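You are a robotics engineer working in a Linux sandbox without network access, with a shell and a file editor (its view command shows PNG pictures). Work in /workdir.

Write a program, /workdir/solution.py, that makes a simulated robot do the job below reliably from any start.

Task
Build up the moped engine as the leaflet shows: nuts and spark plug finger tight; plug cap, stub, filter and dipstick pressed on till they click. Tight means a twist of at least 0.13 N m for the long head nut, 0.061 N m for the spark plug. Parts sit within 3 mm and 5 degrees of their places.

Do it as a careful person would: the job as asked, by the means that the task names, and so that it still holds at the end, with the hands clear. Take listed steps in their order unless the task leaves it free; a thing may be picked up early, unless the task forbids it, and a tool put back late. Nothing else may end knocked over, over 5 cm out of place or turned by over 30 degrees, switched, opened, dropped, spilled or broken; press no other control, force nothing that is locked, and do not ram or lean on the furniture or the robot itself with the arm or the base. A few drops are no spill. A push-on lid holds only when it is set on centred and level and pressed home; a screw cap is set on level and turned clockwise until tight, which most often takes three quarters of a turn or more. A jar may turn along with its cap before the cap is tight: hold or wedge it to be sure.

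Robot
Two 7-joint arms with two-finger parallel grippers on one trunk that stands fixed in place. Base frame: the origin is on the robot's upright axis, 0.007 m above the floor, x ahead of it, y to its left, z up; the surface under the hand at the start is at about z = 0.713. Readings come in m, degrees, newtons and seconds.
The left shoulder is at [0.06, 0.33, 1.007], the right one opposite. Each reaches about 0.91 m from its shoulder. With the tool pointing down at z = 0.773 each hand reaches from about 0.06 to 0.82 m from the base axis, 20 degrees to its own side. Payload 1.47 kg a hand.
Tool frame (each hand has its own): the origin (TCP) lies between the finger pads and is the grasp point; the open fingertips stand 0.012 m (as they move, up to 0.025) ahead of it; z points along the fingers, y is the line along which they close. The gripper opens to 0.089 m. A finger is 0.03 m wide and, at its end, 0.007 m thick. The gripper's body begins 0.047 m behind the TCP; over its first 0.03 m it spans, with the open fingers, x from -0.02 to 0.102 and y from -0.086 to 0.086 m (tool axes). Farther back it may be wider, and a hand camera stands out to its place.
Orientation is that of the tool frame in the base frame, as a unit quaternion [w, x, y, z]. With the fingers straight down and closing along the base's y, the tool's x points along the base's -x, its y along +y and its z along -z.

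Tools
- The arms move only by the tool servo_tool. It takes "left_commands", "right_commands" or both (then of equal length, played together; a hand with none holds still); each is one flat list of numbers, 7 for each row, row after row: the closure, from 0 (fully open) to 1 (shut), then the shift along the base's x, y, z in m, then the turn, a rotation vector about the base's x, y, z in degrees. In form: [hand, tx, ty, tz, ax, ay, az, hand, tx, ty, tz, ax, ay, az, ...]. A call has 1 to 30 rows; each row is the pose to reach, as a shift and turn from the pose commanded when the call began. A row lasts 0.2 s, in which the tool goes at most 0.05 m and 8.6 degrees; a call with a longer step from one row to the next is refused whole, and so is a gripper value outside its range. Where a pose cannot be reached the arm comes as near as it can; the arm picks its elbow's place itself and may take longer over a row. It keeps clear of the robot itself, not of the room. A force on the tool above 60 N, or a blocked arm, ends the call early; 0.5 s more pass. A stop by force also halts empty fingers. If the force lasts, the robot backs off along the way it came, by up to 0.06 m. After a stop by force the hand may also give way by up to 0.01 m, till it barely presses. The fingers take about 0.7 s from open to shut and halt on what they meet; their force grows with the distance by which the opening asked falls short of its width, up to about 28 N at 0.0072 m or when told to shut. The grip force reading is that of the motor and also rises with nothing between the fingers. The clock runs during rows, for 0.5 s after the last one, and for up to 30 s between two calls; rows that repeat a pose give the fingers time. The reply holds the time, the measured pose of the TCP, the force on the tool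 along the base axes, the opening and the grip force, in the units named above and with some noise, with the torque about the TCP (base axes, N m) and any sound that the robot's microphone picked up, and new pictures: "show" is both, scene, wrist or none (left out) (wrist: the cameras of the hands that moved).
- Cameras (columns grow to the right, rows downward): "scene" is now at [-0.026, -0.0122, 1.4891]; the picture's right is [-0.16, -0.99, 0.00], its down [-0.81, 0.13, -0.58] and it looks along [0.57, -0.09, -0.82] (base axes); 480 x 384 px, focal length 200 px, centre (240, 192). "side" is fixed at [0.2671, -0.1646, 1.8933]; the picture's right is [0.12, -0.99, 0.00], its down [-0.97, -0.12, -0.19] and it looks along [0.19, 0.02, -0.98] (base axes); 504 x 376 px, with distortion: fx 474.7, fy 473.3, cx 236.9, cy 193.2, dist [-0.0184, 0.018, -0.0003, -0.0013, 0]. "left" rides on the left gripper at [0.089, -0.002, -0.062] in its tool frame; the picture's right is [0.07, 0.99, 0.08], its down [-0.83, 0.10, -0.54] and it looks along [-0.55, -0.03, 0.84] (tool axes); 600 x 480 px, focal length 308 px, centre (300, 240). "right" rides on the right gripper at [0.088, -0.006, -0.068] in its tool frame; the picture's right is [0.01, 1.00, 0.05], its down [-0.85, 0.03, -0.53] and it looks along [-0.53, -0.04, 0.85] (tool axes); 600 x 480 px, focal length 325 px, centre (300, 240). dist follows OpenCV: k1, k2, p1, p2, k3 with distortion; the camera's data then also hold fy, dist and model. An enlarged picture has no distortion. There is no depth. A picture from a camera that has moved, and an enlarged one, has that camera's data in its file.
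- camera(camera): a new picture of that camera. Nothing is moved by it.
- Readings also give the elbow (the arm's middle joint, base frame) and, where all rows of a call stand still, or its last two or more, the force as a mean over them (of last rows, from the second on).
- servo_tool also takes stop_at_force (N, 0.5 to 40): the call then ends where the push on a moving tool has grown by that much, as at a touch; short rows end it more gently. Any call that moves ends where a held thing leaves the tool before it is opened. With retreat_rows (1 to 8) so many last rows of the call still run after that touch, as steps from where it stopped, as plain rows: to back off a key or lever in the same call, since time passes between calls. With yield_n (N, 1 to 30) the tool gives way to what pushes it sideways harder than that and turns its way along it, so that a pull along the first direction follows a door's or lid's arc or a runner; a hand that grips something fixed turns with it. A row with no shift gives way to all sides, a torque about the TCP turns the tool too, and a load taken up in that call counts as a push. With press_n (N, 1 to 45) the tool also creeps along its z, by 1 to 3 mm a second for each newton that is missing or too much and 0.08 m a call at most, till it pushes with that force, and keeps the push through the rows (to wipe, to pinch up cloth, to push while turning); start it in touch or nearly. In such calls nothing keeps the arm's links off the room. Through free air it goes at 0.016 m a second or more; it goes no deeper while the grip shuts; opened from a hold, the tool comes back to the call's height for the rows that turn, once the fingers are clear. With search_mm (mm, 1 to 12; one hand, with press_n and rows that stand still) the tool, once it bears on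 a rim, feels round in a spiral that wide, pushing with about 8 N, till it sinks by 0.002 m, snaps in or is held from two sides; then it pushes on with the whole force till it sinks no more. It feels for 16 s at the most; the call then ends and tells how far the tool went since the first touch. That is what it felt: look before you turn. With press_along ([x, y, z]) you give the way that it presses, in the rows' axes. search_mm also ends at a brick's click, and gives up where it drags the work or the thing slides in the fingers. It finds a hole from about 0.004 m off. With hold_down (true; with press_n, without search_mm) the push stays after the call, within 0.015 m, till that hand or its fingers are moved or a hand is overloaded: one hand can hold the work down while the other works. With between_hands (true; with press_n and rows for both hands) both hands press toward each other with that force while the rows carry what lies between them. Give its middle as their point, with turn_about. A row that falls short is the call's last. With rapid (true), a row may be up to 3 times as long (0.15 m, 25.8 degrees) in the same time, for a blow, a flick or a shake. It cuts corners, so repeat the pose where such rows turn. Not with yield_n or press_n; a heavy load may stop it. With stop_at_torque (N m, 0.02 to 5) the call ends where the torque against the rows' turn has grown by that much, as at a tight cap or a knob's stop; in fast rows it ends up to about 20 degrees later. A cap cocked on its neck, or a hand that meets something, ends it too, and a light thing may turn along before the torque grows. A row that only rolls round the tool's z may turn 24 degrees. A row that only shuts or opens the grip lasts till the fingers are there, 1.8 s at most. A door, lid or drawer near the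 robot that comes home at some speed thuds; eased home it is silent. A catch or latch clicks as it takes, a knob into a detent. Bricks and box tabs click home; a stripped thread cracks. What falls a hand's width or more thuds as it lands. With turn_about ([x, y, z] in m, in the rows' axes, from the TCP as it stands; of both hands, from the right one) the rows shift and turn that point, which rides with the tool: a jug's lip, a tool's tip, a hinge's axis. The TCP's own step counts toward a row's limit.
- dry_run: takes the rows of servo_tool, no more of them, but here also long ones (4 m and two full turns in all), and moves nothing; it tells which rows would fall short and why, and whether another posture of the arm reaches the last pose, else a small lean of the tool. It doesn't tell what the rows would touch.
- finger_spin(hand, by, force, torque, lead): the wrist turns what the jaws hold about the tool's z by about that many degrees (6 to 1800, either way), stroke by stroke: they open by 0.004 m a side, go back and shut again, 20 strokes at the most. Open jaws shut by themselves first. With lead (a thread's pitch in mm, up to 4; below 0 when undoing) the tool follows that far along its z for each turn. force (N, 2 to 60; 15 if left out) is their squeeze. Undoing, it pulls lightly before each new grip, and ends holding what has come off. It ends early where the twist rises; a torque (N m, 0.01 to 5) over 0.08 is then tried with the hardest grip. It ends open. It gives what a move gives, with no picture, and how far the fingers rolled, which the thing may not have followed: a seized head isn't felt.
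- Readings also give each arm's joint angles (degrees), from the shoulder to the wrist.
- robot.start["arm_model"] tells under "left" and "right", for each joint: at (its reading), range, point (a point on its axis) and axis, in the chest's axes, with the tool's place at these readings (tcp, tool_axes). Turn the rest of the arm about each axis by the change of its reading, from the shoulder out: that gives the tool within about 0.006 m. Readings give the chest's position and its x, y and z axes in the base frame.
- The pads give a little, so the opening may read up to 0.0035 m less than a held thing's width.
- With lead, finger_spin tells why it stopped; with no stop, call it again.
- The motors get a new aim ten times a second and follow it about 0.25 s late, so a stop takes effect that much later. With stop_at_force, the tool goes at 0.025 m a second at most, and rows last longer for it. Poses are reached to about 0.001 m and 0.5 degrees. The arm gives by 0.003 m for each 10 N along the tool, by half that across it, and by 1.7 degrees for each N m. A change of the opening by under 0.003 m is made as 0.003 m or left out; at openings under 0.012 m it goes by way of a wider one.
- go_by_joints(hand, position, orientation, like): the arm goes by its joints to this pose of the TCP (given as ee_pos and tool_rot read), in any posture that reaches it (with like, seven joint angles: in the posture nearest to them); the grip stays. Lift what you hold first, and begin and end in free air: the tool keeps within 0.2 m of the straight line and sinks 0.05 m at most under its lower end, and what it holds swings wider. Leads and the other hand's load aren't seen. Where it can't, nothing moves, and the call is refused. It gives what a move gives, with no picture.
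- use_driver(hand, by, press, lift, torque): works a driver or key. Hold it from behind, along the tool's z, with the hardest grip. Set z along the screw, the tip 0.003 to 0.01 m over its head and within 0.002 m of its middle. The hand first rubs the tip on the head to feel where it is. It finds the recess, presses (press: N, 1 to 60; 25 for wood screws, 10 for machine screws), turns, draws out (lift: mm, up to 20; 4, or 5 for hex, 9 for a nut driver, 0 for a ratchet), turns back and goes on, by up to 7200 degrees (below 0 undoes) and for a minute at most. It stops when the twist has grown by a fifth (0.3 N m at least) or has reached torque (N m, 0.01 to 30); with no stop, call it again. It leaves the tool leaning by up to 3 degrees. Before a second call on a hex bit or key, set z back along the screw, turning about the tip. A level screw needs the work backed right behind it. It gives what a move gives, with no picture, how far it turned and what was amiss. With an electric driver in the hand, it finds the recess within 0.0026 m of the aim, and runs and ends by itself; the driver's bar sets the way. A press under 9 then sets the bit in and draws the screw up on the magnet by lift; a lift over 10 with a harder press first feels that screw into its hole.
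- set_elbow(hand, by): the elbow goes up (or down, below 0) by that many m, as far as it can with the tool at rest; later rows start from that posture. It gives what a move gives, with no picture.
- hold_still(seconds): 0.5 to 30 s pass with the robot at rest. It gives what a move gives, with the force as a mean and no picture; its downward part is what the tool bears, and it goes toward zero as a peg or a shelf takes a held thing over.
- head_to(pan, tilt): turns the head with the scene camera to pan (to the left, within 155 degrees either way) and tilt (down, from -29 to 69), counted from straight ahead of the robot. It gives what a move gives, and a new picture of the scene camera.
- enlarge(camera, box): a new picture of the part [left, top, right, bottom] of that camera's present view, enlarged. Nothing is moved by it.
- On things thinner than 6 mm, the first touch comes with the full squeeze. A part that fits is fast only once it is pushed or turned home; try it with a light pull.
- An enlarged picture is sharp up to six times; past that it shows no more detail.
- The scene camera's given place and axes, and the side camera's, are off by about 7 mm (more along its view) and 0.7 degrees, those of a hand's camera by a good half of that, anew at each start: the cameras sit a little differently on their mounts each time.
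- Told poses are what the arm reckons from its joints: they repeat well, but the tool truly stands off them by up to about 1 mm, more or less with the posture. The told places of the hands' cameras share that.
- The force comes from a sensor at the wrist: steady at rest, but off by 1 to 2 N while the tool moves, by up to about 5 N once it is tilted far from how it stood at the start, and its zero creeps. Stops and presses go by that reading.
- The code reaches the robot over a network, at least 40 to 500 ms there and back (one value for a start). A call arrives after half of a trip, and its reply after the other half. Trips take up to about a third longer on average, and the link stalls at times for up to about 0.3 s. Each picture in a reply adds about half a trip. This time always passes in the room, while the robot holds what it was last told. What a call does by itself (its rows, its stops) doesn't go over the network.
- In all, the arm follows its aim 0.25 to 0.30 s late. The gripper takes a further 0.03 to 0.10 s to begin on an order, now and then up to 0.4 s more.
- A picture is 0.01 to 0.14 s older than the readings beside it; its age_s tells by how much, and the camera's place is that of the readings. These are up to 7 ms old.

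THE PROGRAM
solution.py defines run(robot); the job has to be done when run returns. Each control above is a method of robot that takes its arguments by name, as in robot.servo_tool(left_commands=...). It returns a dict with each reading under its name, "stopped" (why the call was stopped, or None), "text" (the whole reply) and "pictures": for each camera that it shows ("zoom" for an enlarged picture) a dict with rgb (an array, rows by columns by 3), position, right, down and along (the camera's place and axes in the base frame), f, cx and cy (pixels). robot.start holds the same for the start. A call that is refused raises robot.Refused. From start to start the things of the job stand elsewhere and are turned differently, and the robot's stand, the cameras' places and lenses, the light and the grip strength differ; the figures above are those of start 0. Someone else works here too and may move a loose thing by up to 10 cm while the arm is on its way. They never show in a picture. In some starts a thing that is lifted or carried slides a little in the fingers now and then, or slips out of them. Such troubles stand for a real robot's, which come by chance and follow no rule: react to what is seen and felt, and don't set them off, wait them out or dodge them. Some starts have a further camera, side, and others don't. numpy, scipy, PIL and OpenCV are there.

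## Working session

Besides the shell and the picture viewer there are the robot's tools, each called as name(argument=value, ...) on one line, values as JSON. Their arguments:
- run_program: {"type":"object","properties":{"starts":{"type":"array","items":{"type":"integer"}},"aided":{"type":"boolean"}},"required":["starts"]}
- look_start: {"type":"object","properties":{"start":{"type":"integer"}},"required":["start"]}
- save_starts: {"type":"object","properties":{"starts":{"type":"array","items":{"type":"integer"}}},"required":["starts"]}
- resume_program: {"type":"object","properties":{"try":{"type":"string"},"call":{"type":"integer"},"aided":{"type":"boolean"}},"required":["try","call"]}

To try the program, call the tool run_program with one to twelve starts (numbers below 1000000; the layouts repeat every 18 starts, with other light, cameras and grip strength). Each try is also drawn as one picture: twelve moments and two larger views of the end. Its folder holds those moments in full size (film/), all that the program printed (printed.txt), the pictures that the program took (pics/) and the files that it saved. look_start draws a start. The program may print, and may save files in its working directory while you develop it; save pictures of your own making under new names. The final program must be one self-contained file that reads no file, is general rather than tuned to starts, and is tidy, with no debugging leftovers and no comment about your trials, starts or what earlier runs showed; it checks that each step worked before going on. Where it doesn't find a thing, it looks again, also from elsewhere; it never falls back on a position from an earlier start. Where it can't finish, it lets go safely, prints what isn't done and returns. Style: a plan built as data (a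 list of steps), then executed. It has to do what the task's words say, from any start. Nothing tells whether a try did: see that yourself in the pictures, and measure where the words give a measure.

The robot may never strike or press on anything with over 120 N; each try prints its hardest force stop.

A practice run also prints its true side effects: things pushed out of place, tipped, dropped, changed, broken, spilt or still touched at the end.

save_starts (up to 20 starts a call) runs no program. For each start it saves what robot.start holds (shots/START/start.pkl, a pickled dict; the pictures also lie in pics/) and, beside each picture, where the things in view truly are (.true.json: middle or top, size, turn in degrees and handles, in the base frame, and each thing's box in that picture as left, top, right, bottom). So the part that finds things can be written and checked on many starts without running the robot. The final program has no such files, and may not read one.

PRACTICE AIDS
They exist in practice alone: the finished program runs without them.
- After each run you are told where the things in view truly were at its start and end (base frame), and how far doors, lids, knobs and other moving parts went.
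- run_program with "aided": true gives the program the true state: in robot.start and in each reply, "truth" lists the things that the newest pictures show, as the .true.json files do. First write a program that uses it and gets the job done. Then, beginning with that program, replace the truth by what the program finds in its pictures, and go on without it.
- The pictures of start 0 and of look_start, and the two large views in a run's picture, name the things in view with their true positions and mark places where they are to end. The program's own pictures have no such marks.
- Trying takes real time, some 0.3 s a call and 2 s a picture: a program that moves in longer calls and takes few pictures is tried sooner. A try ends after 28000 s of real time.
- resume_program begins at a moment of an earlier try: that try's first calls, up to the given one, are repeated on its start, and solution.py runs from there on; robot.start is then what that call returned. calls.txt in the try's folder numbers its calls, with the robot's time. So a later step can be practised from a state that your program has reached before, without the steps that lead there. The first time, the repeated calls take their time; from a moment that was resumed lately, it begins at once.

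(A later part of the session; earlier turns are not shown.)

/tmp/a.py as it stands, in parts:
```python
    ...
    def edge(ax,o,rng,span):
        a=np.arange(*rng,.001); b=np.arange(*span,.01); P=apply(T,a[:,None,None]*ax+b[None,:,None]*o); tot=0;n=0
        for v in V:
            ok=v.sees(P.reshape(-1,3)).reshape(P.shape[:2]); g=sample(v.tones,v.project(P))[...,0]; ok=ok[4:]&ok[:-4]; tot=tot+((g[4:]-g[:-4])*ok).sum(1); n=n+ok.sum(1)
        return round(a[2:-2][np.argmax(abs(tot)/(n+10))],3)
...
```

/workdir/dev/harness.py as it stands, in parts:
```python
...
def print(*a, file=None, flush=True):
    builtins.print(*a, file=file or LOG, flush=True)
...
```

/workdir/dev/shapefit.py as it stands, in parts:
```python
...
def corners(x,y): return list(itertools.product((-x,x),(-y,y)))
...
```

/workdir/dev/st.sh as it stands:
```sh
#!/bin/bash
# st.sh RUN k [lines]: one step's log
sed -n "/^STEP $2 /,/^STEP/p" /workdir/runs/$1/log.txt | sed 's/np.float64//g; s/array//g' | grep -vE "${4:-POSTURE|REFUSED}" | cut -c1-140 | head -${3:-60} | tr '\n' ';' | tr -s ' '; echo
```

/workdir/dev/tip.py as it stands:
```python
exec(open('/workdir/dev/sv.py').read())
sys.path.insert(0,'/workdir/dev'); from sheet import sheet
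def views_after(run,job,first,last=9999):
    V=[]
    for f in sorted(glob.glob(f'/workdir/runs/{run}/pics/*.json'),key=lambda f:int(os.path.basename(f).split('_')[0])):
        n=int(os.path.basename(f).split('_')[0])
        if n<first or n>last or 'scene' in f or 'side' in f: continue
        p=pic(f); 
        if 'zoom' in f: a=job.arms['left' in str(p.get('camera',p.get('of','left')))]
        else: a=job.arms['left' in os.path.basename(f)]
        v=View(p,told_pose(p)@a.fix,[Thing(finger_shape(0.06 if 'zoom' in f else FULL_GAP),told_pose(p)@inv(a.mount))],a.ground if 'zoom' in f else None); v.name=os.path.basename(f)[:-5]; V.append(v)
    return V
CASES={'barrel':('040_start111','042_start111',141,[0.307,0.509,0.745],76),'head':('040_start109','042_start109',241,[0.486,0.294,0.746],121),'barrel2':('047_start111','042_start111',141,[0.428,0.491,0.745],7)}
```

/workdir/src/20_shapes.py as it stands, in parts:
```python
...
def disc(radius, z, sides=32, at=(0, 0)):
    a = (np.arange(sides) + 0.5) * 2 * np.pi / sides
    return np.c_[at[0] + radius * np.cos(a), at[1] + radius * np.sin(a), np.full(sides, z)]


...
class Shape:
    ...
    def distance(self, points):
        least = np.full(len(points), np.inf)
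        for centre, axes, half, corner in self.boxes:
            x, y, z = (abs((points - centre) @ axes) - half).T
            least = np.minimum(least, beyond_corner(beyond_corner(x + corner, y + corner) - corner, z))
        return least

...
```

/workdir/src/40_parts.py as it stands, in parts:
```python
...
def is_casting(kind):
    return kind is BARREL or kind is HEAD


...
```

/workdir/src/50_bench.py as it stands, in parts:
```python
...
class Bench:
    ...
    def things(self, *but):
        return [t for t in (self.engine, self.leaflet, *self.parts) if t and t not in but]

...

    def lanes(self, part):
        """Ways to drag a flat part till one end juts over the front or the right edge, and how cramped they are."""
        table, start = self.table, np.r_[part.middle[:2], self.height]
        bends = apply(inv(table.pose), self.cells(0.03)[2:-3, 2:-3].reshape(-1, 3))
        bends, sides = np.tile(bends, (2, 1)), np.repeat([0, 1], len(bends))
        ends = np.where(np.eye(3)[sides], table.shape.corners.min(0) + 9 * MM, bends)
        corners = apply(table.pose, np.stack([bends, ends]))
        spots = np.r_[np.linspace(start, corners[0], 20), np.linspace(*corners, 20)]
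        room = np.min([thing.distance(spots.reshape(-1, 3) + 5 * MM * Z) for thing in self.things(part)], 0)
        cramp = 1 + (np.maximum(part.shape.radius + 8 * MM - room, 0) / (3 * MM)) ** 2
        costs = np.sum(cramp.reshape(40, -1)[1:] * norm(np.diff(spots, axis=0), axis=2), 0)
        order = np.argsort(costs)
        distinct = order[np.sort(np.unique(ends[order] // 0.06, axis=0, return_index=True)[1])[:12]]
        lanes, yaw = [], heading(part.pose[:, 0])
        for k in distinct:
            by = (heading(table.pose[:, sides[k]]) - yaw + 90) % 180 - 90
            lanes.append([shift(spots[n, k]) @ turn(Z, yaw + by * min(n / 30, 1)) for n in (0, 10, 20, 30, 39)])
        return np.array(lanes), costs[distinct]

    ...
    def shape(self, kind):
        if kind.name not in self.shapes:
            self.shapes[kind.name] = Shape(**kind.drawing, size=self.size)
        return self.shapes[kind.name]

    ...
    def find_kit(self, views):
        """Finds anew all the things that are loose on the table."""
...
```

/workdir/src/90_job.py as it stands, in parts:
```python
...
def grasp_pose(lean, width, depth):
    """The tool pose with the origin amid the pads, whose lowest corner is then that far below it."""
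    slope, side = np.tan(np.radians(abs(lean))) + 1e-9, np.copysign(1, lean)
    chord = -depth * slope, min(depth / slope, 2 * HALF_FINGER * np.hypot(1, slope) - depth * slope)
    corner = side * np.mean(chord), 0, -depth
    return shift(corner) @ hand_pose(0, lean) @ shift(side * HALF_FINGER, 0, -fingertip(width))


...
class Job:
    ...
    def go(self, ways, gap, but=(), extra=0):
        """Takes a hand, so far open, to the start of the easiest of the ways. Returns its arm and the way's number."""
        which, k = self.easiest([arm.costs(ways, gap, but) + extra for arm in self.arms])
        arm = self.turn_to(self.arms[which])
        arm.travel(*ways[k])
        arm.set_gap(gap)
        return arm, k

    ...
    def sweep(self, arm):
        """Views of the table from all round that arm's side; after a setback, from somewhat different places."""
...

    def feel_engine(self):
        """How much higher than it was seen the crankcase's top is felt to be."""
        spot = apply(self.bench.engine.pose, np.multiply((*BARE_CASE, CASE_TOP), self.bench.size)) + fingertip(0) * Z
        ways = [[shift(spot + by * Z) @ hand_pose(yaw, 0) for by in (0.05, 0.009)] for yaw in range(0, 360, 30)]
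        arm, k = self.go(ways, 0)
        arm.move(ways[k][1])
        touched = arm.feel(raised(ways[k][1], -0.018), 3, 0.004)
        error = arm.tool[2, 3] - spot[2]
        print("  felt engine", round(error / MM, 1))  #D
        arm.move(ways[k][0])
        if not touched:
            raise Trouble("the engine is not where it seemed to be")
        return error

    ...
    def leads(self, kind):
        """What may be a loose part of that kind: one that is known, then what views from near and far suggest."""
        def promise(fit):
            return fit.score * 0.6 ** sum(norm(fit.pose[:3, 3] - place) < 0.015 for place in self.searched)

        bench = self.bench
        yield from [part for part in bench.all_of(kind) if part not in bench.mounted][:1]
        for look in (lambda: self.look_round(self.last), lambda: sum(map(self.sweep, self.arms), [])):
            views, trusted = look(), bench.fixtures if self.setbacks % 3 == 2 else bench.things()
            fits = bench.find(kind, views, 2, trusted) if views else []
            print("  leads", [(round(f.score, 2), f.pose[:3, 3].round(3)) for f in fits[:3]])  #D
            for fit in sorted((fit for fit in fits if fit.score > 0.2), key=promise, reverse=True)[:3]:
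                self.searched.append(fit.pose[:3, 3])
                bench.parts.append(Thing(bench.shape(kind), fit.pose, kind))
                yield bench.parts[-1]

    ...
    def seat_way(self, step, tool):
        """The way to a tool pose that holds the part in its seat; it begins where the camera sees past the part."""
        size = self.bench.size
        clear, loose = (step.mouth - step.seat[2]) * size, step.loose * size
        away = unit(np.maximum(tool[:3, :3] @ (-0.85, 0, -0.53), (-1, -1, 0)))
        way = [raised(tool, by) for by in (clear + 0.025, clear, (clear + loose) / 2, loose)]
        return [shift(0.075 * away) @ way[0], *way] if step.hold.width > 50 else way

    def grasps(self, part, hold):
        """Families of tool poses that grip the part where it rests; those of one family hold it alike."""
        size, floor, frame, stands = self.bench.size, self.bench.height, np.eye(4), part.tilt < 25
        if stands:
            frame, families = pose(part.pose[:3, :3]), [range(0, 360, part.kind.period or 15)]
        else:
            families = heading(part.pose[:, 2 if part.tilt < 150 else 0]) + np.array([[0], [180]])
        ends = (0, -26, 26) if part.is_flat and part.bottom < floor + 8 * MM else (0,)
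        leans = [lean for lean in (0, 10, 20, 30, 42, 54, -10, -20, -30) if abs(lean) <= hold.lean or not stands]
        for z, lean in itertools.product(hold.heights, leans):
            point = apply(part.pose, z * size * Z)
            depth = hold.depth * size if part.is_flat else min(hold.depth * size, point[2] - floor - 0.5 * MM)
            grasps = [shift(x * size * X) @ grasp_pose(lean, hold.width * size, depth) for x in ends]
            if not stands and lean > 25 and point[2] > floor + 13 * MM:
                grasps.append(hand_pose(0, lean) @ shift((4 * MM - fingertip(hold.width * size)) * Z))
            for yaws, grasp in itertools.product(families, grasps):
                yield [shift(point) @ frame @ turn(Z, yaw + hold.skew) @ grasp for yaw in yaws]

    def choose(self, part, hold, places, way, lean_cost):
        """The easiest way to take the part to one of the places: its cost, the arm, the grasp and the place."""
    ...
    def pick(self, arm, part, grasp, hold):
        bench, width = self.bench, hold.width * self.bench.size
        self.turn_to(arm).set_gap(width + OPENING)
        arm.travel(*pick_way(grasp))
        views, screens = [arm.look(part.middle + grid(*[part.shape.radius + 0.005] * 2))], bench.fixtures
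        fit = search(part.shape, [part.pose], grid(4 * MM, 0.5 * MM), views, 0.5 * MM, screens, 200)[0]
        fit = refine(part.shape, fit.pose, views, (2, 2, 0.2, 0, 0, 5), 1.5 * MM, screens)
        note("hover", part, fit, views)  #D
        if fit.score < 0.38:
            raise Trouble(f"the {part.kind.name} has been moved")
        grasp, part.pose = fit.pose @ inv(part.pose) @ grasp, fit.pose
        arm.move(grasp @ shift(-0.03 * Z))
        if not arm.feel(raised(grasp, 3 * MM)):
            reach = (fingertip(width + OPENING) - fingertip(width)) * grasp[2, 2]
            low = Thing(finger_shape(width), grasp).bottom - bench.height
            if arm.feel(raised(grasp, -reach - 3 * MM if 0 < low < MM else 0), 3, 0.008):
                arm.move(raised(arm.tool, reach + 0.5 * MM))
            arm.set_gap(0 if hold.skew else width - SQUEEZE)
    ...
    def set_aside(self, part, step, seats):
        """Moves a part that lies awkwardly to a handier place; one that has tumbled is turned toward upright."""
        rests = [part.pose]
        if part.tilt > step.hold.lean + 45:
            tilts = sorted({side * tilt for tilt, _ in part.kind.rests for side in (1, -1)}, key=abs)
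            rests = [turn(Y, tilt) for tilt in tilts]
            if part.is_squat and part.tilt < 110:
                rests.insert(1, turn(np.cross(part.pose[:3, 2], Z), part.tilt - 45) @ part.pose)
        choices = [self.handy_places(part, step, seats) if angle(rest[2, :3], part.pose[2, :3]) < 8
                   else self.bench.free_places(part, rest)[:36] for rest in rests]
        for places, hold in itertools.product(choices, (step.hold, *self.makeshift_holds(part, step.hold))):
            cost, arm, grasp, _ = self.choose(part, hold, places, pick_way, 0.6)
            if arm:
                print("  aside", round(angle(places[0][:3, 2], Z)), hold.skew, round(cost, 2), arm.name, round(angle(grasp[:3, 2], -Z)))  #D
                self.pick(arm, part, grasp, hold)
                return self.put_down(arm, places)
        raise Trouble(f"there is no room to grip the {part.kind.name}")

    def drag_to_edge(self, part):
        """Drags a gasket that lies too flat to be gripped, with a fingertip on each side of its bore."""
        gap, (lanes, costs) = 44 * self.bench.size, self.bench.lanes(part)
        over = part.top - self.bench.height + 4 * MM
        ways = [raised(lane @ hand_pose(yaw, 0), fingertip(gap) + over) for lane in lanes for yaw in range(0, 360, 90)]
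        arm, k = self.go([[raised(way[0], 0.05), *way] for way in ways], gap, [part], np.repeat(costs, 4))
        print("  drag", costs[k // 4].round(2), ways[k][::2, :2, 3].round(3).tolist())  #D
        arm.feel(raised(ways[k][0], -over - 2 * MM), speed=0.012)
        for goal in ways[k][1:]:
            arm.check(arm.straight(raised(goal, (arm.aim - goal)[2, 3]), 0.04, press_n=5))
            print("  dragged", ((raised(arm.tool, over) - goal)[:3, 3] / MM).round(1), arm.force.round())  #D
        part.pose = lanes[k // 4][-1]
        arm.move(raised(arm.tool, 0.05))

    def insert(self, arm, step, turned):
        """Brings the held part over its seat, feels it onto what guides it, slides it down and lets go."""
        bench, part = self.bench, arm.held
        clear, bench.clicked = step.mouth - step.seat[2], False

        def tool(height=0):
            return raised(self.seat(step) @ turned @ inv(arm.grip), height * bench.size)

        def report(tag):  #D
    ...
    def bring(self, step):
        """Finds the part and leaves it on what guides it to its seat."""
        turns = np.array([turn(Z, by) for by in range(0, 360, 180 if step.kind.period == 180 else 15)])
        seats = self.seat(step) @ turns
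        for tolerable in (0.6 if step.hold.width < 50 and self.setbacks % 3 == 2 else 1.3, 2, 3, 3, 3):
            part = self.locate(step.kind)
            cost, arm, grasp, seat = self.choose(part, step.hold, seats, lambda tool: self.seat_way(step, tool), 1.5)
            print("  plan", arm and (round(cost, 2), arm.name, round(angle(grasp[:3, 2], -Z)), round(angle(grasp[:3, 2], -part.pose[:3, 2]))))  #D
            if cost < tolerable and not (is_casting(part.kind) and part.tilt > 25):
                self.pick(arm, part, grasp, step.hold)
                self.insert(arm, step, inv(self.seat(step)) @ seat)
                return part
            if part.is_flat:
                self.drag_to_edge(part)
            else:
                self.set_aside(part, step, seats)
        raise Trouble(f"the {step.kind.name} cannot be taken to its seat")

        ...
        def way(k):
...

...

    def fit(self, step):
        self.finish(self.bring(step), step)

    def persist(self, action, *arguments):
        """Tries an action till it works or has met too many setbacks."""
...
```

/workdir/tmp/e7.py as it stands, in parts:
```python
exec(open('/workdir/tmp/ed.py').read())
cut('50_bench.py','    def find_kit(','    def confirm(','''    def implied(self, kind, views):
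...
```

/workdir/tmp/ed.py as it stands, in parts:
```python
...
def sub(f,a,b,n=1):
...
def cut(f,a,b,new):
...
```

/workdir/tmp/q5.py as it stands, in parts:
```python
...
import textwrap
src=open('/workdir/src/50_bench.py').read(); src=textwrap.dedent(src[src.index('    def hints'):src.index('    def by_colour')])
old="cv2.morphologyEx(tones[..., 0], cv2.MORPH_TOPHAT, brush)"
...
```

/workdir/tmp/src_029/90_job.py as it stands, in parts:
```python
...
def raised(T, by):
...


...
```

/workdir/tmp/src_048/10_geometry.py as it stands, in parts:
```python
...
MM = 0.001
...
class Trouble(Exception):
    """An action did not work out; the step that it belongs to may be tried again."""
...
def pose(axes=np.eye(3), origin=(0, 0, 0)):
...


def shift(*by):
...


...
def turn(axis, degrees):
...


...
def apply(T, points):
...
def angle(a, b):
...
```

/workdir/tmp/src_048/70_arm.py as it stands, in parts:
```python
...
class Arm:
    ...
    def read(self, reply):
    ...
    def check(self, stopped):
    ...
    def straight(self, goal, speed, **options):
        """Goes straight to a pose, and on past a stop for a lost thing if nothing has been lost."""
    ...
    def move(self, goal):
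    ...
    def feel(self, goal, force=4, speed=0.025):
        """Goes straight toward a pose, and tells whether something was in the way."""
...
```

View /workdir/tmp/a.png

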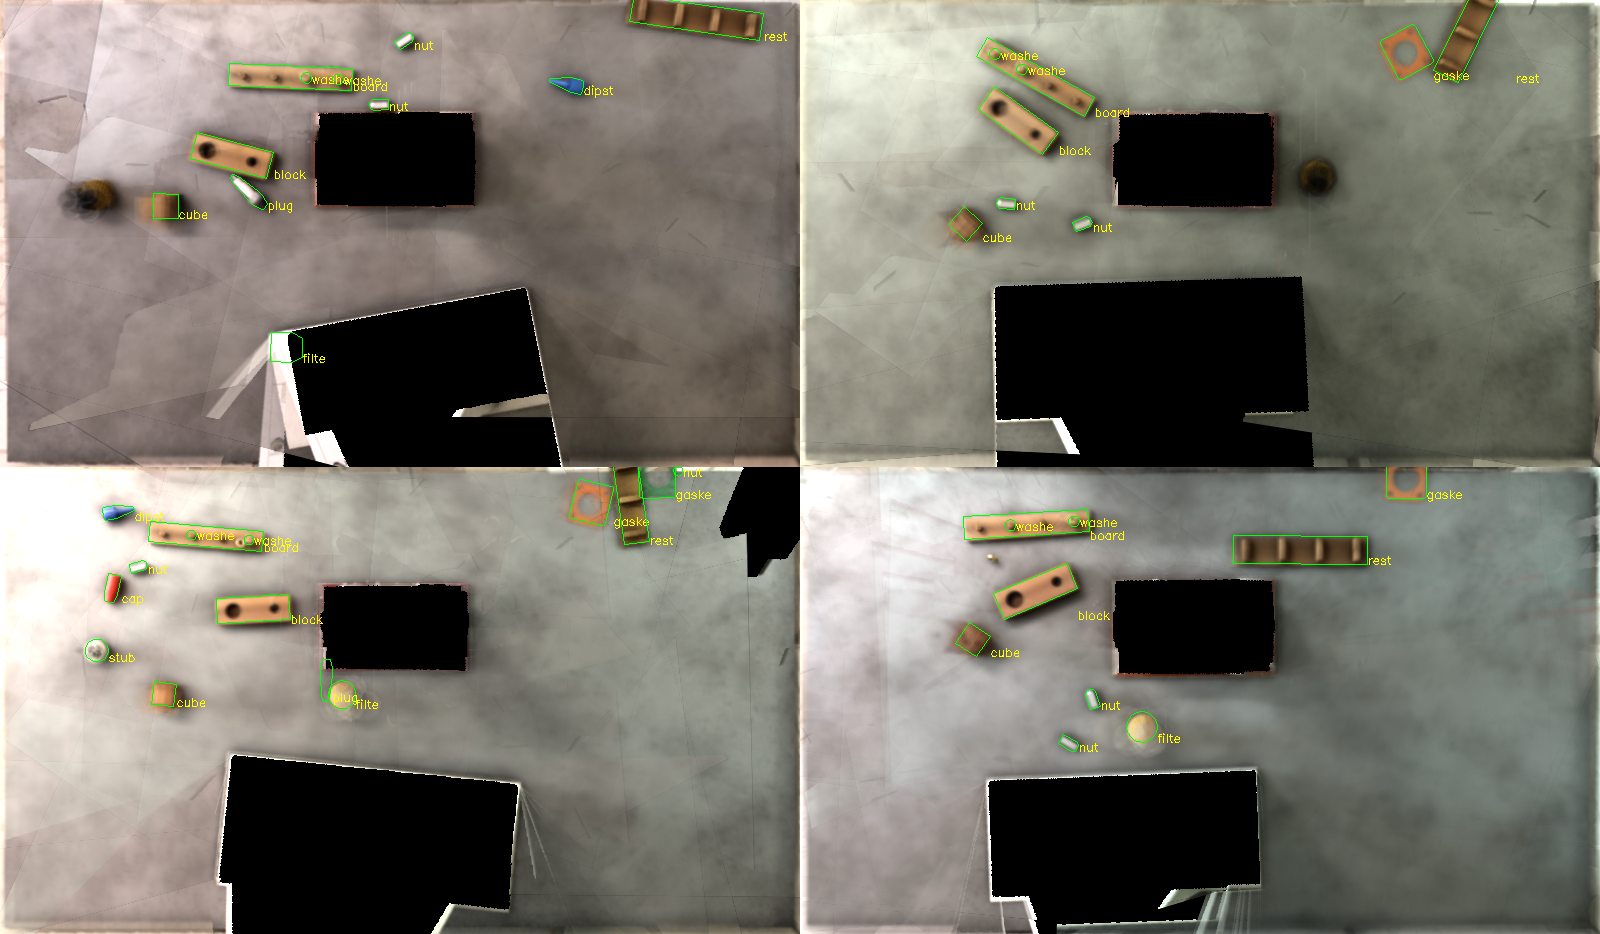

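```bash
cd /workdir && cat dev/t_rekit.py; sed -n 268,288p src/90_job.py; cat dev/m_drop2.py
```

```text
exec(open('/workdir/dev/t_leads.py').read().split("if __name__")[0])
def plan_view(b,views):
    cells=b.cells(1.5*MM)+0.01*Z; tot=0;w=1e-3
    for v in views:
        m=v.flatten((1-v.cover(v.screens+b.fixtures)).astype(np.float32),cells)*((cells-v.eye)@v.camera[:3,2]>0); tot=tot+v.flatten(v.smooth,cells)*m[...,None]; w=w+m
    im=np.ascontiguousarray((1.5*tot/w[...,None]).clip(0,255).astype('u1'))
    for p in b.things(*b.fixtures):
        c=(apply(inv(b.table.pose)@p.pose,p.shape.corners)[:,:2]+(.35,.6))/1.5e-3
        cv2.polylines(im,[cv2.convexHull(c[:,::-1].astype(np.int32))],True,(0,255,0)); cv2.putText(im,p.kind.name.split()[-1][:5],tuple(c[:,::-1].max(0).astype(int).tolist()),0,.4,(255,255,0))
    return im
def job_at(run,k):
    job=off_job(run,k); b=job.bench
    b.mounted=[p for p in b.mounted if p.bottom>b.height+.05]; b.parts=[p for p in b.parts if p in b.mounted or b.engine.distance(p.middle[None])[0]>0]; return job
if __name__=='__main__':
    ims=[]
    for run,k,first in eval(sys.argv[1]):
        job=job_at(run,k); b=job.bench; views=[g for g in groups(run,job,first,first+250) if len(g)>12][0]
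        t=time.time(); b.find_kit(views); print(run,views[0].name,len(views),round(time.time()-t),len(b.parts)); ims.append(plan_view(b,views))
    sheet(ims,2,size=(800,467))
        """Sees how the part sits in the fingers, and tells whether it has slid."""
        part, axes = arm.held, arm.tool[:3, :3]
        view = arm.look(part.middle + grid(*[0.7 * part.shape.radius + 5 * MM] * 2, (X, Y, Z)))
        screens, pads = self.bench.fixtures, apply(arm.tool, (fingertip(arm.gap) - 5 * MM) * Z)

        def fit_within(tilts, reach):
            poses = [about(pads, turn(axes[:, 1], by)) @ part.pose for by in tilts]
            rough = search(part.shape, poses, grid(reach, 0.8 * MM, axes.T[::2]), [view], 0.4 * MM, screens, 200)[0]
            return refine(part.shape, rough.pose, [view], (1, 0.3, 1, 1, 3, 1), 1.5 * MM, screens, axes)

        fits = [fit_within([0], 0), fit_within([0], 4 * MM), fit_within(range(-21, 22, 3), 10 * MM)]
        fit = fits[np.argmax([fit.score - doubt for fit, doubt in zip(fits, (0, 0.03, 0.07))])]
        note("grip", part, fit, [view], arm.tool)  #D
        if fit.score < 0.35:
            return False
        moved = norm(apply(fit.pose - part.pose, part.shape.corners), axis=1).max()
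        arm.grip, part.pose = inv(arm.tool) @ fit.pose, fit.pose
        return moved > 2.5 * MM

    def put_down(self, arm, places):
        """Sets the held part down at the easiest of the places."""
NAMES={'cylinder barrel':'finned cylinder barrel','washer':'thick washer','head nut':'long head nut','plug cap':'spark plug cap','dipstick':'oil dipstick'}
def run(robot):
    job = begin(robot); rng = np.random.default_rng(int(robot.start['left_ee_pos'][0] * 1e4)); pick, swing = Job.pick, Arm.swing; S = dict(left=0, way=None)
    def picking(self, arm, part, grasp, hold):
        S['way'] = None; pick(self, arm, part, grasp, hold)
        if S['left']: S['way'] = rng.uniform(0.01, 0.22)
    def dropping(arm, goal, splits=4):
        if arm.held and S['way'] is not None:
            J = np.linspace(arm.joints, goal, 200); P = arm.chain.forward(J)[0]; s = np.r_[0, np.cumsum(norm(np.diff(P[:, :3, 3], axis=0), axis=1))]
            way, S['way'] = S['way'], None
            if s[-1] > way:
                a, b = np.searchsorted(s, (way - 0.05, way + 0.02)).clip(0, 199); S['left'] -= 1
                if a > 10: swing(arm, J[a])
                n = int(max(np.ceil((s[b] - s[a]) / 0.035), np.ceil(norm(turn_between(P[a], P[b])) / 12), 2))
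                rows = [[arm.closure if k < n - 1 else closure(arm.gap + OPENING), *(T - P[a])[:3, 3], *turn_between(P[a], T)] for k, T in enumerate(P[np.linspace(a, b, n + 1)[1:].astype(int)])]
                arm.closure = rows[-1][0]; part = arm.held
                arm.call('servo_tool', **{arm.name + '_commands': np.ravel(rows).tolist()}, rapid=True)
                arm.held = None; print('  DROPPED', round(way / MM), (part.middle - job.bench.height * Z).round(3)); part.pose = raised(part.pose, job.bench.height - part.bottom)
                raise Slipped('dropped')
            swing(arm, goal, splits); S['way'] = way - s[-1]
        else: swing(arm, goal, splits)
    Job.pick, Arm.swing = picking, dropping
    for k, step in enumerate(PLAN):
        if k in (6, 7, 10, 11): job.bench.mounted.append(Thing(job.bench.shape(WASHER), job.bench.engine.pose @ shift(0.03 * Z), WASHER)); job.bench.parts.append(job.bench.mounted[-1]); continue
        if type(step.fasten) is Screw and k != 12: step = step._replace(fasten=None, seat=(*step.seat[:2], step.seat[2] + 6), loose=2)
        print(f"STEP {k} {step.kind.name} call {DEV['n']} t {DEV['t']} real {time.time() - DEV['t0']:.0f}", flush=True)
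        job.setbacks, job.searched, S['left'] = 0, [], 3 if k in (1, 3) else 1 if k < 11 else 2
        most = S['left'] + 3
        try:
            while job.setbacks < most:
                try: job.finish(job.bring(step), step); break
                except Trouble as ex: job.setback(ex); job.let_go()
            else:
                job.overview(); print('TROUBLE gave up', [(t['centre'], t.get('tilt')) for t in DEV['truth'] if t['name'] == NAMES.get(step.kind.name, step.kind.name)])
                if k in (1, 3): return
                job.bench.mounted.append(Thing(job.bench.shape(WASHER), job.bench.engine.pose @ shift(0.03 * Z), WASHER)); job.bench.parts.append(job.bench.mounted[-1])
        except Exception: print('CRASH', traceback.format_exc()); return
        save_state(job, k + 1)
    print('DONE')
```

```bash
cd /workdir && cat dev/t_leads.py dev/off.py dev/sv.py; cat tmp/t2.py; bash dev/st.sh 050_start19 2 40
```

```text
"""t_leads.py run kindname k x y first last: leads in the look-rounds and sweeps of a run"""
exec(open('/workdir/dev/tip.py').read())
def groups(run,job,first,last):
    G=[[]]
    for v in views_after(run,job,first,last):
        if 'zoom' in v.name: G.append([])
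        else: G[-1].append(v)
    return [g for g in G if len(g)>1]
def leads_of(run,k,xy,first,last,show=0):
    job=off_job(run,k); b=job.bench; kind=PLAN[k].kind; b.parts.remove(b.all_of(kind)[0]); shape=b.shape(kind); ims=[]
    for views in groups(run,job,first,last):
        t=time.time(); F=b.find(kind,views,2,b.things())
        print(' ',views[0].name,len(views),round(time.time()-t,1),[f"{f.score:.2f}{'*' if norm(apply(f.pose,shape.middle)[:2]-xy)<0.03 else ''}{f.pose[2,:3].round().astype(int)}" for f in F[:4]],flush=True)
        for f in F[:2]:
            if norm(apply(f.pose,shape.middle)[:2]-xy)>0.03 and f.score>0.35:
                v=clearest(views,apply(f.pose,shape.corners[::9]),b.things(),1)[0]; im=v.rgb.copy()
                for u,w in outline(shape,f.pose,v,900,b.things())[1]: im[int(w),int(u)]=(0,255,0)
                ims.append(im)
    return ims
if __name__=='__main__':
    C=[('049_start22',1,(0.575,0.298),116,300),('049_start29',1,(0.42,0.39),119,131),('049_start20',3,(0.546,0.175),239,410),('049_start24',3,(0.846,0.446),236,252)]
    ims=[]
    for c in C[int(sys.argv[1])::int(sys.argv[2])]: print(c[0]); ims+=leads_of(*c)
    if ims: sheet(ims[:6],3,size=(600,480))
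"""offline job from a saved state"""
import glob,pickle,sys,time,os
exec(''.join(open(f).read() for f in sorted(glob.glob('/workdir/src/*.py'))))
os.chdir('/workdir/tmp'); STATE=None
exec(open('/workdir/dev/harness.py').read()); del print
def off_job(run,k,right=None,left=None):
    st=pickle.load(open(f'/workdir/runs/{run}/state_{k}.pkl','rb'))
    class R:
        class Refused(Exception): pass
        def hold_still(s,seconds):
            d={}
            for h in('left','right'):
                d.update({h+'_joint angles':[3,-53,0,126.5,0,106.5,3],h+'_wrist_force':[0,0,0],h+'_torque':[0,0,0],h+'_finger_gap':.066,h+'_tool_rot':[0,1,0,0],h+'_ee_pos':[.24,.32 if h=='left' else -.32,1.15]})
            return d
    job=load_state(R(),st); DEV['job']=job
    for a,j in zip(job.arms,(right,left)):
        def swing(goal,a=a):
            a.joints=np.array(goal,float); a.aim=a.tool=a.chain.forward(a.joints[None])[0][0]; a.trail.append(a.joints.round())
        a.swing=swing; a.trail=[]
        if j is not None: a.swing(j)
    return job
"""survey views and bench of a run"""
exec(open('/workdir/dev/off.py').read())
import json
KINDS={k.name:k for k in globals().values() if isinstance(k,Kind)}
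TRUE={'base gasket':'base gasket','cylinder barrel':'finned cylinder barrel','copper head gasket':'copper head gasket','cylinder head':'cylinder head','washer':'thick washer','head nut':'long head nut','spark plug':'spark plug','plug cap':'spark plug cap','intake stub':'intake stub','air filter':'air filter','dipstick':'oil dipstick','drilled block':'drilled wooden block','wooden cube':'dipstick block','peg board':'washer peg board','gasket rest':'gasket rest'}
def pic(f):
    d=json.load(open(f)); d['rgb']=cv2.imread(f[:-5]+'.png')[...,::-1].copy(); return d
def run_views(run,job,files):
    V=[]
    for f in files:
        a=job.arms['left' in os.path.basename(f)]; p=pic(f)
        V.append(View(p,told_pose(p)@a.fix,[Thing(finger_shape(FULL_GAP),told_pose(p)@inv(a.mount))]))
    return V
def survey_of(run):
    job=off_job(run,0); F=sorted(glob.glob(f'/workdir/runs/{run}/pics/*.json'),key=lambda f:int(os.path.basename(f).split('_')[0]))
    F=F[:min(k for k,f in enumerate(F) if 'zoom' in f)]
    return job,run_views(run,job,[f for f in F if ('left' in f or 'right' in f) and '/000_' not in f])
def truth_of(run):
    s=int(run.split('start')[1])%18+18
    return pickle.load(open('/workdir/data/truths.pkl','rb'))[s]
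RUNS=[r.split('/')[-2] for r in sorted(glob.glob('/workdir/runs/0*/state_0.pkl')) if r.split('/')[-2]>'025']
def load_note(f):
    d=pickle.load(open(f,'rb')); d['V']=[View(v,v['camera'],[Thing(finger_shape(round(v['gap'],4)),v['tool'])]) for v in d['views']]; return d
def arm_of(job,v): return min(job.arms,key=lambda a:norm(v.screens[0].pose@a.mount@a.fix-v.camera))
"""offline: can barrel and head be got from each rest to its seat?"""
exec(open('/workdir/dev/sv.py').read())
rng=np.random.default_rng(1)
for run in sys.argv[2:]:
  for k in eval(sys.argv[1]):
    step=PLAN[k]
    for T in [T for tilt in sorted({t for t,_ in step.kind.rests}) for T in attitudes(step.kind,tilt)]:
        job=off_job(run,k); b=job.bench
        L=[p for p in b.all_of(step.kind) if p not in b.mounted]
        if not L: continue
        part=L[0]; t=time.time()
        part.pose=rng.choice(b.free_places(part,T)); out=[]
        job.locate=lambda kind: part
        def pick(arm,part,grasp,hold): arm.gap=hold.width*b.size; arm.held,arm.grip=part,inv(grasp)@part.pose
        def put_down(arm,places):
            ways = [pick_way(raised(place, by) @ inv(arm.grip)) for by in (2 * MM, 10 * MM) for place in places]
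            j, = job.easiest(arm.costs(ways, arm.gap + OPENING, [part]) + np.repeat([0, 1], len(places))); part.pose=places[j%len(places)]; arm.held=None
            out.append(f'low {(Thing(finger_shape(arm.gap),part.pose@inv(arm.grip)).bottom-b.height)/MM:.1f}')
            if abs(part.tilt-45)<1: part.pose=shift(*part.middle[:2],b.height)@resting(part.shape,turn(np.cross(part.pose[:3,2],Z),45)@part.pose)
        job.pick,job.put_down,job.insert=pick,put_down,lambda *a:None
        import builtins
        print=lambda *a: out.append(' '.join(map(str,a)).replace('np.float64','').strip())
        try: job.bring(step)
        except Trouble as e: out.append(str(e))
        builtins.print(step.kind.name,T[2,:3].round(1),'; '.join(out),round(time.time()-t),flush=True)
STEP 2 copper head gasket call 303 t 671.4 real 635; n0307_053_locate 0.96 [-0.5 0.3 0. ] ; plan ((0.28), 'right', 10, 10); n0312_054_hover 0.97 [2. 0.5 1. ] ; gripped 58.1 [0.2 0.5 0.3]; DROPPED 50 [0.341 0.179 0.107];Setback: dropped.; n0323_055_locate 0.20 [9.3 1.8 0. ] ; n0326_056_again 0.97 [20.4 2.8 0.4] ; lies 4.4 -0.1; plan None; drag 0.73 [[0.361, 0.182], [0.393, 0.283], [0.192, 0.28]]; [332] row 26 (right hand): F; dragged [0.9 0.6 1.5] [-0. -1. 6.]; dragged [ 0.3 -0.2 1.3] [ 0. -1. 4.]; dragged [1.5 0.7 1.5] [1. 0. 5.]; dragged [-0.2 0.8 1.4] [1. 1. 5.]; n0341_057_locate 0.20 [ 9.5 -8.3 0. ] ; n0344_058_again 0.97 [14.1 -6.3 0. ] ; lies 0.5 -0.3; plan None; drag 0.09 [[0.206, 0.274], [0.243, 0.281], [0.192, 0.28]]; [347] row 25 (right hand): F; dragged [-0.9 1.2 1.4] [-1. 0. 5.]; dragged [0.7 1. 1.3] [-0. -0. 6.]; dragged [1.4 0.2 1.7] [ 1. -1. 6.]; dragged [1.7 0.2 1.4] [2. 0. 6.]; n0356_059_locate 0.89 [1.7 0.1 0. ] ; n0359_060_again 0.87 [ 1.7 -0.1 -0.1] ; lies 0.9 -0.6; plan None; drag 0.1 [[0.194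, 0.28], [0.243, 0.281], [0.192, 0.28]]; [362] row 25 (right hand): F; dragged [-0.3 2. 1.3] [-1. 0. 6.]; dragged [1.2 0.5 1.6] [-0. -0. 5.]; dragged [ 1.9 -0.5 1.6] [1. 1. 4.]; dragged [ 1.7 -0.4 1.5] [2. 1. 5.]; n0370_061_locate 0.89 [ 1.6 -1.1 0. ] ; n0373_062_again 0.87 [ 1.7 -1.1 -0.1] ; lies 0.5 -0.4;
```

```bash
cd /workdir && sed -n 1,60p src/60_body.py
```

```text
# ---------------------------------------------------------------- the robot's body

FULL_GAP = 88.7 * MM
HALF_FINGER = 15 * MM


def fingertip(gap):
    """How far the fingertips stand ahead of the TCP at this opening."""
    return np.sqrt(0.055 ** 2 - (gap / 2 - 0.0089) ** 2) - 0.0308


def finger_boxes(gap):
    """Both fingers as boxes in the tool frame: low corner, high corner and the room that each should have (mm)."""
    g, t = gap / 2 / MM, fingertip(gap) / MM
    one = [((-15, g, t - 9), (15, g + 7, t), 4), ((-15, g, t - 42), (15, g + 13, t - 9), 5),
           ((-15, g, t - 54), (15, g + 26, t - 42), 7), ((-10, g, -95), (10, 0.8 * g + 52, t - 54), 10)]
    return one + [((a[0], -b[1], a[2]), (b[0], -a[1], b[2]), room) for a, b, room in one]


PALM_BOXES = [((-20, -52, -90), (20, 52, -47), 10), ((-38, -55, -150), (38, 55, -77), 12),
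              ((-52, -25, -125), (-25, 25, -85), 12)]


def balls(low, high, room, finest=12):
    """A box as balls along its surface: rows of centre, radius and the room that it should have (m)."""
    low, high = np.array(low, float), np.array(high, float)
    radius = min((high - low).min() / 2, finest)
    counts = np.ceil((high - low - 2 * radius) / (1.5 * radius + 2) - 1e-6).astype(int) + 1
    index = np.indices(counts).reshape(3, -1).T
    index = index[((index == 0) | (index == counts - 1)).any(1)]
    centres = low + radius + index / np.maximum(counts - 1, 1) * (high - low - 2 * radius)
    return np.c_[centres, np.tile((radius, room), (len(centres), 1))] * MM


@lru_cache
def hand_balls(gap, eye):
    stalk = np.c_[np.linspace((30 * MM, 0, -115 * MM), eye, 8), np.tile((8 * MM, 12 * MM), (8, 1))]
    return np.concatenate([*(balls(*box, finest=box[2] - 2) for box in finger_boxes(gap)),
                           *(balls(*box) for box in PALM_BOXES), stalk, [[*eye, 21 * MM, 12 * MM]]])


@lru_cache
def finger_shape(gap):
    return Shape(bulk=[block(b[0] - a[0], b[1] - a[1], a[2], b[2], at=((a[0] + b[0]) / 2, (a[1] + b[1]) / 2))
                       for a, b, _ in finger_boxes(gap) + PALM_BOXES[:1]], size=MM)


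def carried(poses, group):
    """A group of balls at each of the poses."""
    moved = np.tile(group, (len(poses), 1, 1))
    moved[..., :3] = group[:, :3] @ poses[:, :3, :3].transpose(0, 2, 1) + poses[:, None, :3, 3]
    return moved


class Chain:
    """An arm's kinematics, worked out for many sets of joint angles at once."""

    # Balls round the links: the joint that each is counted from, its offsets along joint axes, and its radius (mm).
    LINKS = [(0, {2: 80, 1: 60}, 60), (0, {2: 160, 1: 15}, 62), (0, {2: 230}, 58), (3, {}, 58), (3, {3: -65}, 58),
             (4, {4: -320, 3: -65}, 55), (4, {4: -260, 3: -40}, 55), (4, {4: -200, 3: -15}, 55),
```

```bash
cd /workdir && cp -r src tmp/src_050 && cat > tmp/e1.py <<'EOF'
exec(open('/workdir/tmp/ed.py').read())
B='/workdir/src/50_bench.py'; J='/workdir/src/90_job.py'
sub(B,'''    def lanes(self, part):
''','''    def lanes_out(self, part):
        """Ways to drag a part out from what it lies against, a flat one by its lower rim, and how cramped they are."""
        rim = apply(part.pose, self.size * disc(*part.kind.face, 12))
        start = np.r_[(rim[rim[:, 2].argmin()] if part.is_flat else part.middle)[:2], self.height]
        pulls = disc(0.05, 0, 18)
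        spots = part.middle + np.concatenate([share * pulls for share in (0.2, 0.5, 1)])
        room = np.min([thing.distance(spots) for thing in self.things(part)], 0).reshape(3, -1).mean(0)
        costs = 100 * (room.max() - room + self.table.distance(start + 2 * pulls))
        return np.array([[shift(start), shift(start + pull)] for pull in pulls]), costs

    def lanes_to_edge(self, part):
''')
sub(B,'''table.shape.corners.min(0) + 9 * MM''','''table.shape.corners.min(0) + 7 * MM''')
sub(B,'''        order = np.argsort(costs)
        distinct''','''        costs[self.stand.distance(corners[1]) < part.shape.radius + 12 * MM] = np.inf
        order = np.argsort(costs)
        distinct''')
cut(J,'''    def drag_to_edge(self, part):''','''    def insert(self''','''    def drag(self, part):
        """Drags a part by its top to where it can be gripped: if it lies too flat for that, to the table's edge."""
        bench, over = self.bench, part.top - self.bench.height + 4 * MM
        if part.is_flat and over < 8.5 * MM:
            gap, leans, (lanes, costs) = 44 * bench.size, [0], bench.lanes_to_edge(part)
        else:
            gap, leans, (lanes, costs) = 0, [0, 30], bench.lanes_out(part)
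        options = list(itertools.product(range(len(lanes)), range(0, 360, 90), leans))
        ways = [raised(lanes[n] @ turn(Z, yaw) @ grasp_pose(lean, gap, 0.1 * MM), over) for n, yaw, lean in options]
        arm, k = self.go([[raised(way[0], 0.05), *way] for way in ways], gap, [part],
                         [costs[n] + lean / 60 for n, _, lean in options])
        print("  drag", round(gap / MM), options[k], costs[options[k][0]].round(2), ways[k][[0, -1], :2, 3].round(3).tolist())  #D
        arm.feel(raised(ways[k][0], -over - 2 * MM), speed=0.012)
        for goal in ways[k][1:]:
            arm.check(arm.straight(raised(goal, (arm.aim - goal)[2, 3]), 0.04, press_n=5, press_along=[0, 0, -1]))
            print("  dragged", ((raised(arm.tool, over) - goal)[:3, 3] / MM).round(1), arm.force.round())  #D
        part.pose = ways[k][-1] @ inv(ways[k][0]) @ part.pose
        arm.move(raised(arm.tool, 0.05))

''')
sub(J,'''        raise Trouble(f"there is no room to grip the {part.kind.name}")
''','''        if part.bottom > self.bench.height + 8 * MM:
            raise Trouble(f"there is no room to grip the {part.kind.name}")
        self.drag(part)
''')
sub(J,'''        ends = (0, -26, 26) if part.is_flat and part.bottom < floor + 8 * MM else (0,)
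''','''        ends = (0, -13, 13, -26, 26) if part.is_flat and self.setbacks else (0,)
''')
sub(J,'''            cost, arm, grasp, seat = self.choose(part, step.hold, seats, lambda tool: self.seat_way(step, tool), 1.5)
            print("  plan", arm and (round(cost, 2), arm.name, round(angle(grasp[:3, 2], -Z)), round(angle(grasp[:3, 2], -part.pose[:3, 2]))))  #D
            if cost < tolerable and not (is_casting(part.kind) and part.tilt > 25):
                self.pick(arm, part, grasp, step.hold)
                self.insert(arm, step, inv(self.seat(step)) @ seat)
                return part
            if part.is_flat:
                self.drag_to_edge(part)
''','''            lengthwise = step.hold._replace(width=np.ptp(part.shape.corners[:, 0]) / self.bench.size, skew=90)
            for hold in (step.hold, lengthwise)[:1 + part.is_flat]:
                cost, arm, grasp, seat = self.choose(part, hold, seats, lambda tool: self.seat_way(step, tool), 1.5)
                print("  plan", hold.skew, arm and (round(cost, 2), arm.name, round(angle(grasp[:3, 2], -Z)), round(angle(grasp[:3, 2], -part.pose[:3, 2])), (apply(inv(part.pose) @ grasp, 0.015 * Z) / MM).round()))  #D
                if cost < tolerable and not (is_casting(part.kind) and part.tilt > 25):
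                    self.pick(arm, part, grasp, hold)
                    self.insert(arm, step, inv(self.seat(step)) @ seat)
                    return part
            if part.is_flat:
                self.drag(part)
''')
sub(J,'''        if fit.score < 0.38:
''','''        if fit.score < 0.38 - 0.06 * min(self.setbacks, 3):
''')
sub(J,'''    def fit(self, step):
''','''    def fit(self, step):
        if self.setbacks % 4 == 2:
            self.bench.find_kit(self.sweep_all())
''')
sub(J,'''lambda: sum(map(self.sweep, self.arms), [])):''','''self.sweep_all):''')
sub(J,'''    def feel_engine(self):''','''    def sweep_all(self):
        return [view for arm in self.arms for view in self.sweep(arm)]

    def feel_engine(self):''')
EOF
python tmp/e1.py; cat tmp/ed.py; grep -n "def disc" -A6 src/20_shapes.py; grep -n "def distance" -A12 src/20_shapes.py; grep -h "gasket" runs/0[34]*/log.txt | grep -i "slip" | wc -l; grep -h "slipped out" runs/0[234]*/log.txt runs/040*/printed.txt | sed 's/.*the //' | sort | uniq -c
```

```text
import re
def sub(f,a,b,n=1):
    p='/workdir/src/'+f; s=open(p).read(); assert s.count(a)>=1,(f,a); assert n==0 or s.count(a)==n,(f,a,s.count(a)); open(p,'w').write(s.replace(a,b))
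def cut(f,a,b,new):
    p='/workdir/src/'+f; s=open(p).read(); i=s.index(a); j=s.index(b,i) if b else len(s); open(p,'w').write(s[:i]+new+s[j:])
3:def disc(radius, z, sides=32, at=(0, 0)):
4-    a = (np.arange(sides) + 0.5) * 2 * np.pi / sides
5-    return np.c_[at[0] + radius * np.cos(a), at[1] + radius * np.sin(a), np.full(sides, z)]
6-
7-
8-def slab(length, width, z, corner=0, at=(0, 0)):
9-    """Outline of a rectangle with rounded corners."""
86:    def distance(self, points):
87-        least = np.full(len(points), np.inf)
88-        for centre, axes, half, corner in self.boxes:
89-            x, y, z = (abs((points - centre) @ axes) - half).T
90-            least = np.minimum(least, beyond_corner(beyond_corner(x + corner, y + corner) - corner, z))
91-        return least
92-
93-    def hides(self, points, eye, margin=-0.12 * MM):
94-        """Which of the points lie in or behind the shape, grown by the margin, as seen from the eye."""
95-        hidden = norm(np.cross(self.middle - eye, unit(points - eye)), axis=1) < self.radius + margin
96-        if not hidden.any():
97-            return hidden
98-        normals, offsets, firsts = self.planes
2
      2 base gasket slipped out.
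      1 copper head gasket slipped out.
      4 cylinder barrel slipped out.
      7 cylinder head slipped out.
     10 head nut slipped out.
      3 intake stub slipped out.
      1 spark plug slipped out.
      2 washer slipped out.Traceback (most recent call last):
  File "/workdir/tmp/e1.py", line 3, in <module>
    sub(B,'''    def lanes(self, part):
    ~~~^^^^^^^^^^^^^^^^^^^^^^^^^^^^^^^^
    ''','''    def lanes_out(self, part):
    ^^^^^^^^^^^^^^^^^^^^^^^^^^^^^^^^^^^^^
    ...<9 lines>...
        def lanes_to_edge(self, part):
        ^^^^^^^^^^^^^^^^^^^^^^^^^^^^^^
    ''')
    ^^^^
  File "<string>", line 3, in sub
FileNotFoundError: [Errno 2] No such file or directory: '/workdir/src//workdir/src/50_bench.py'
```

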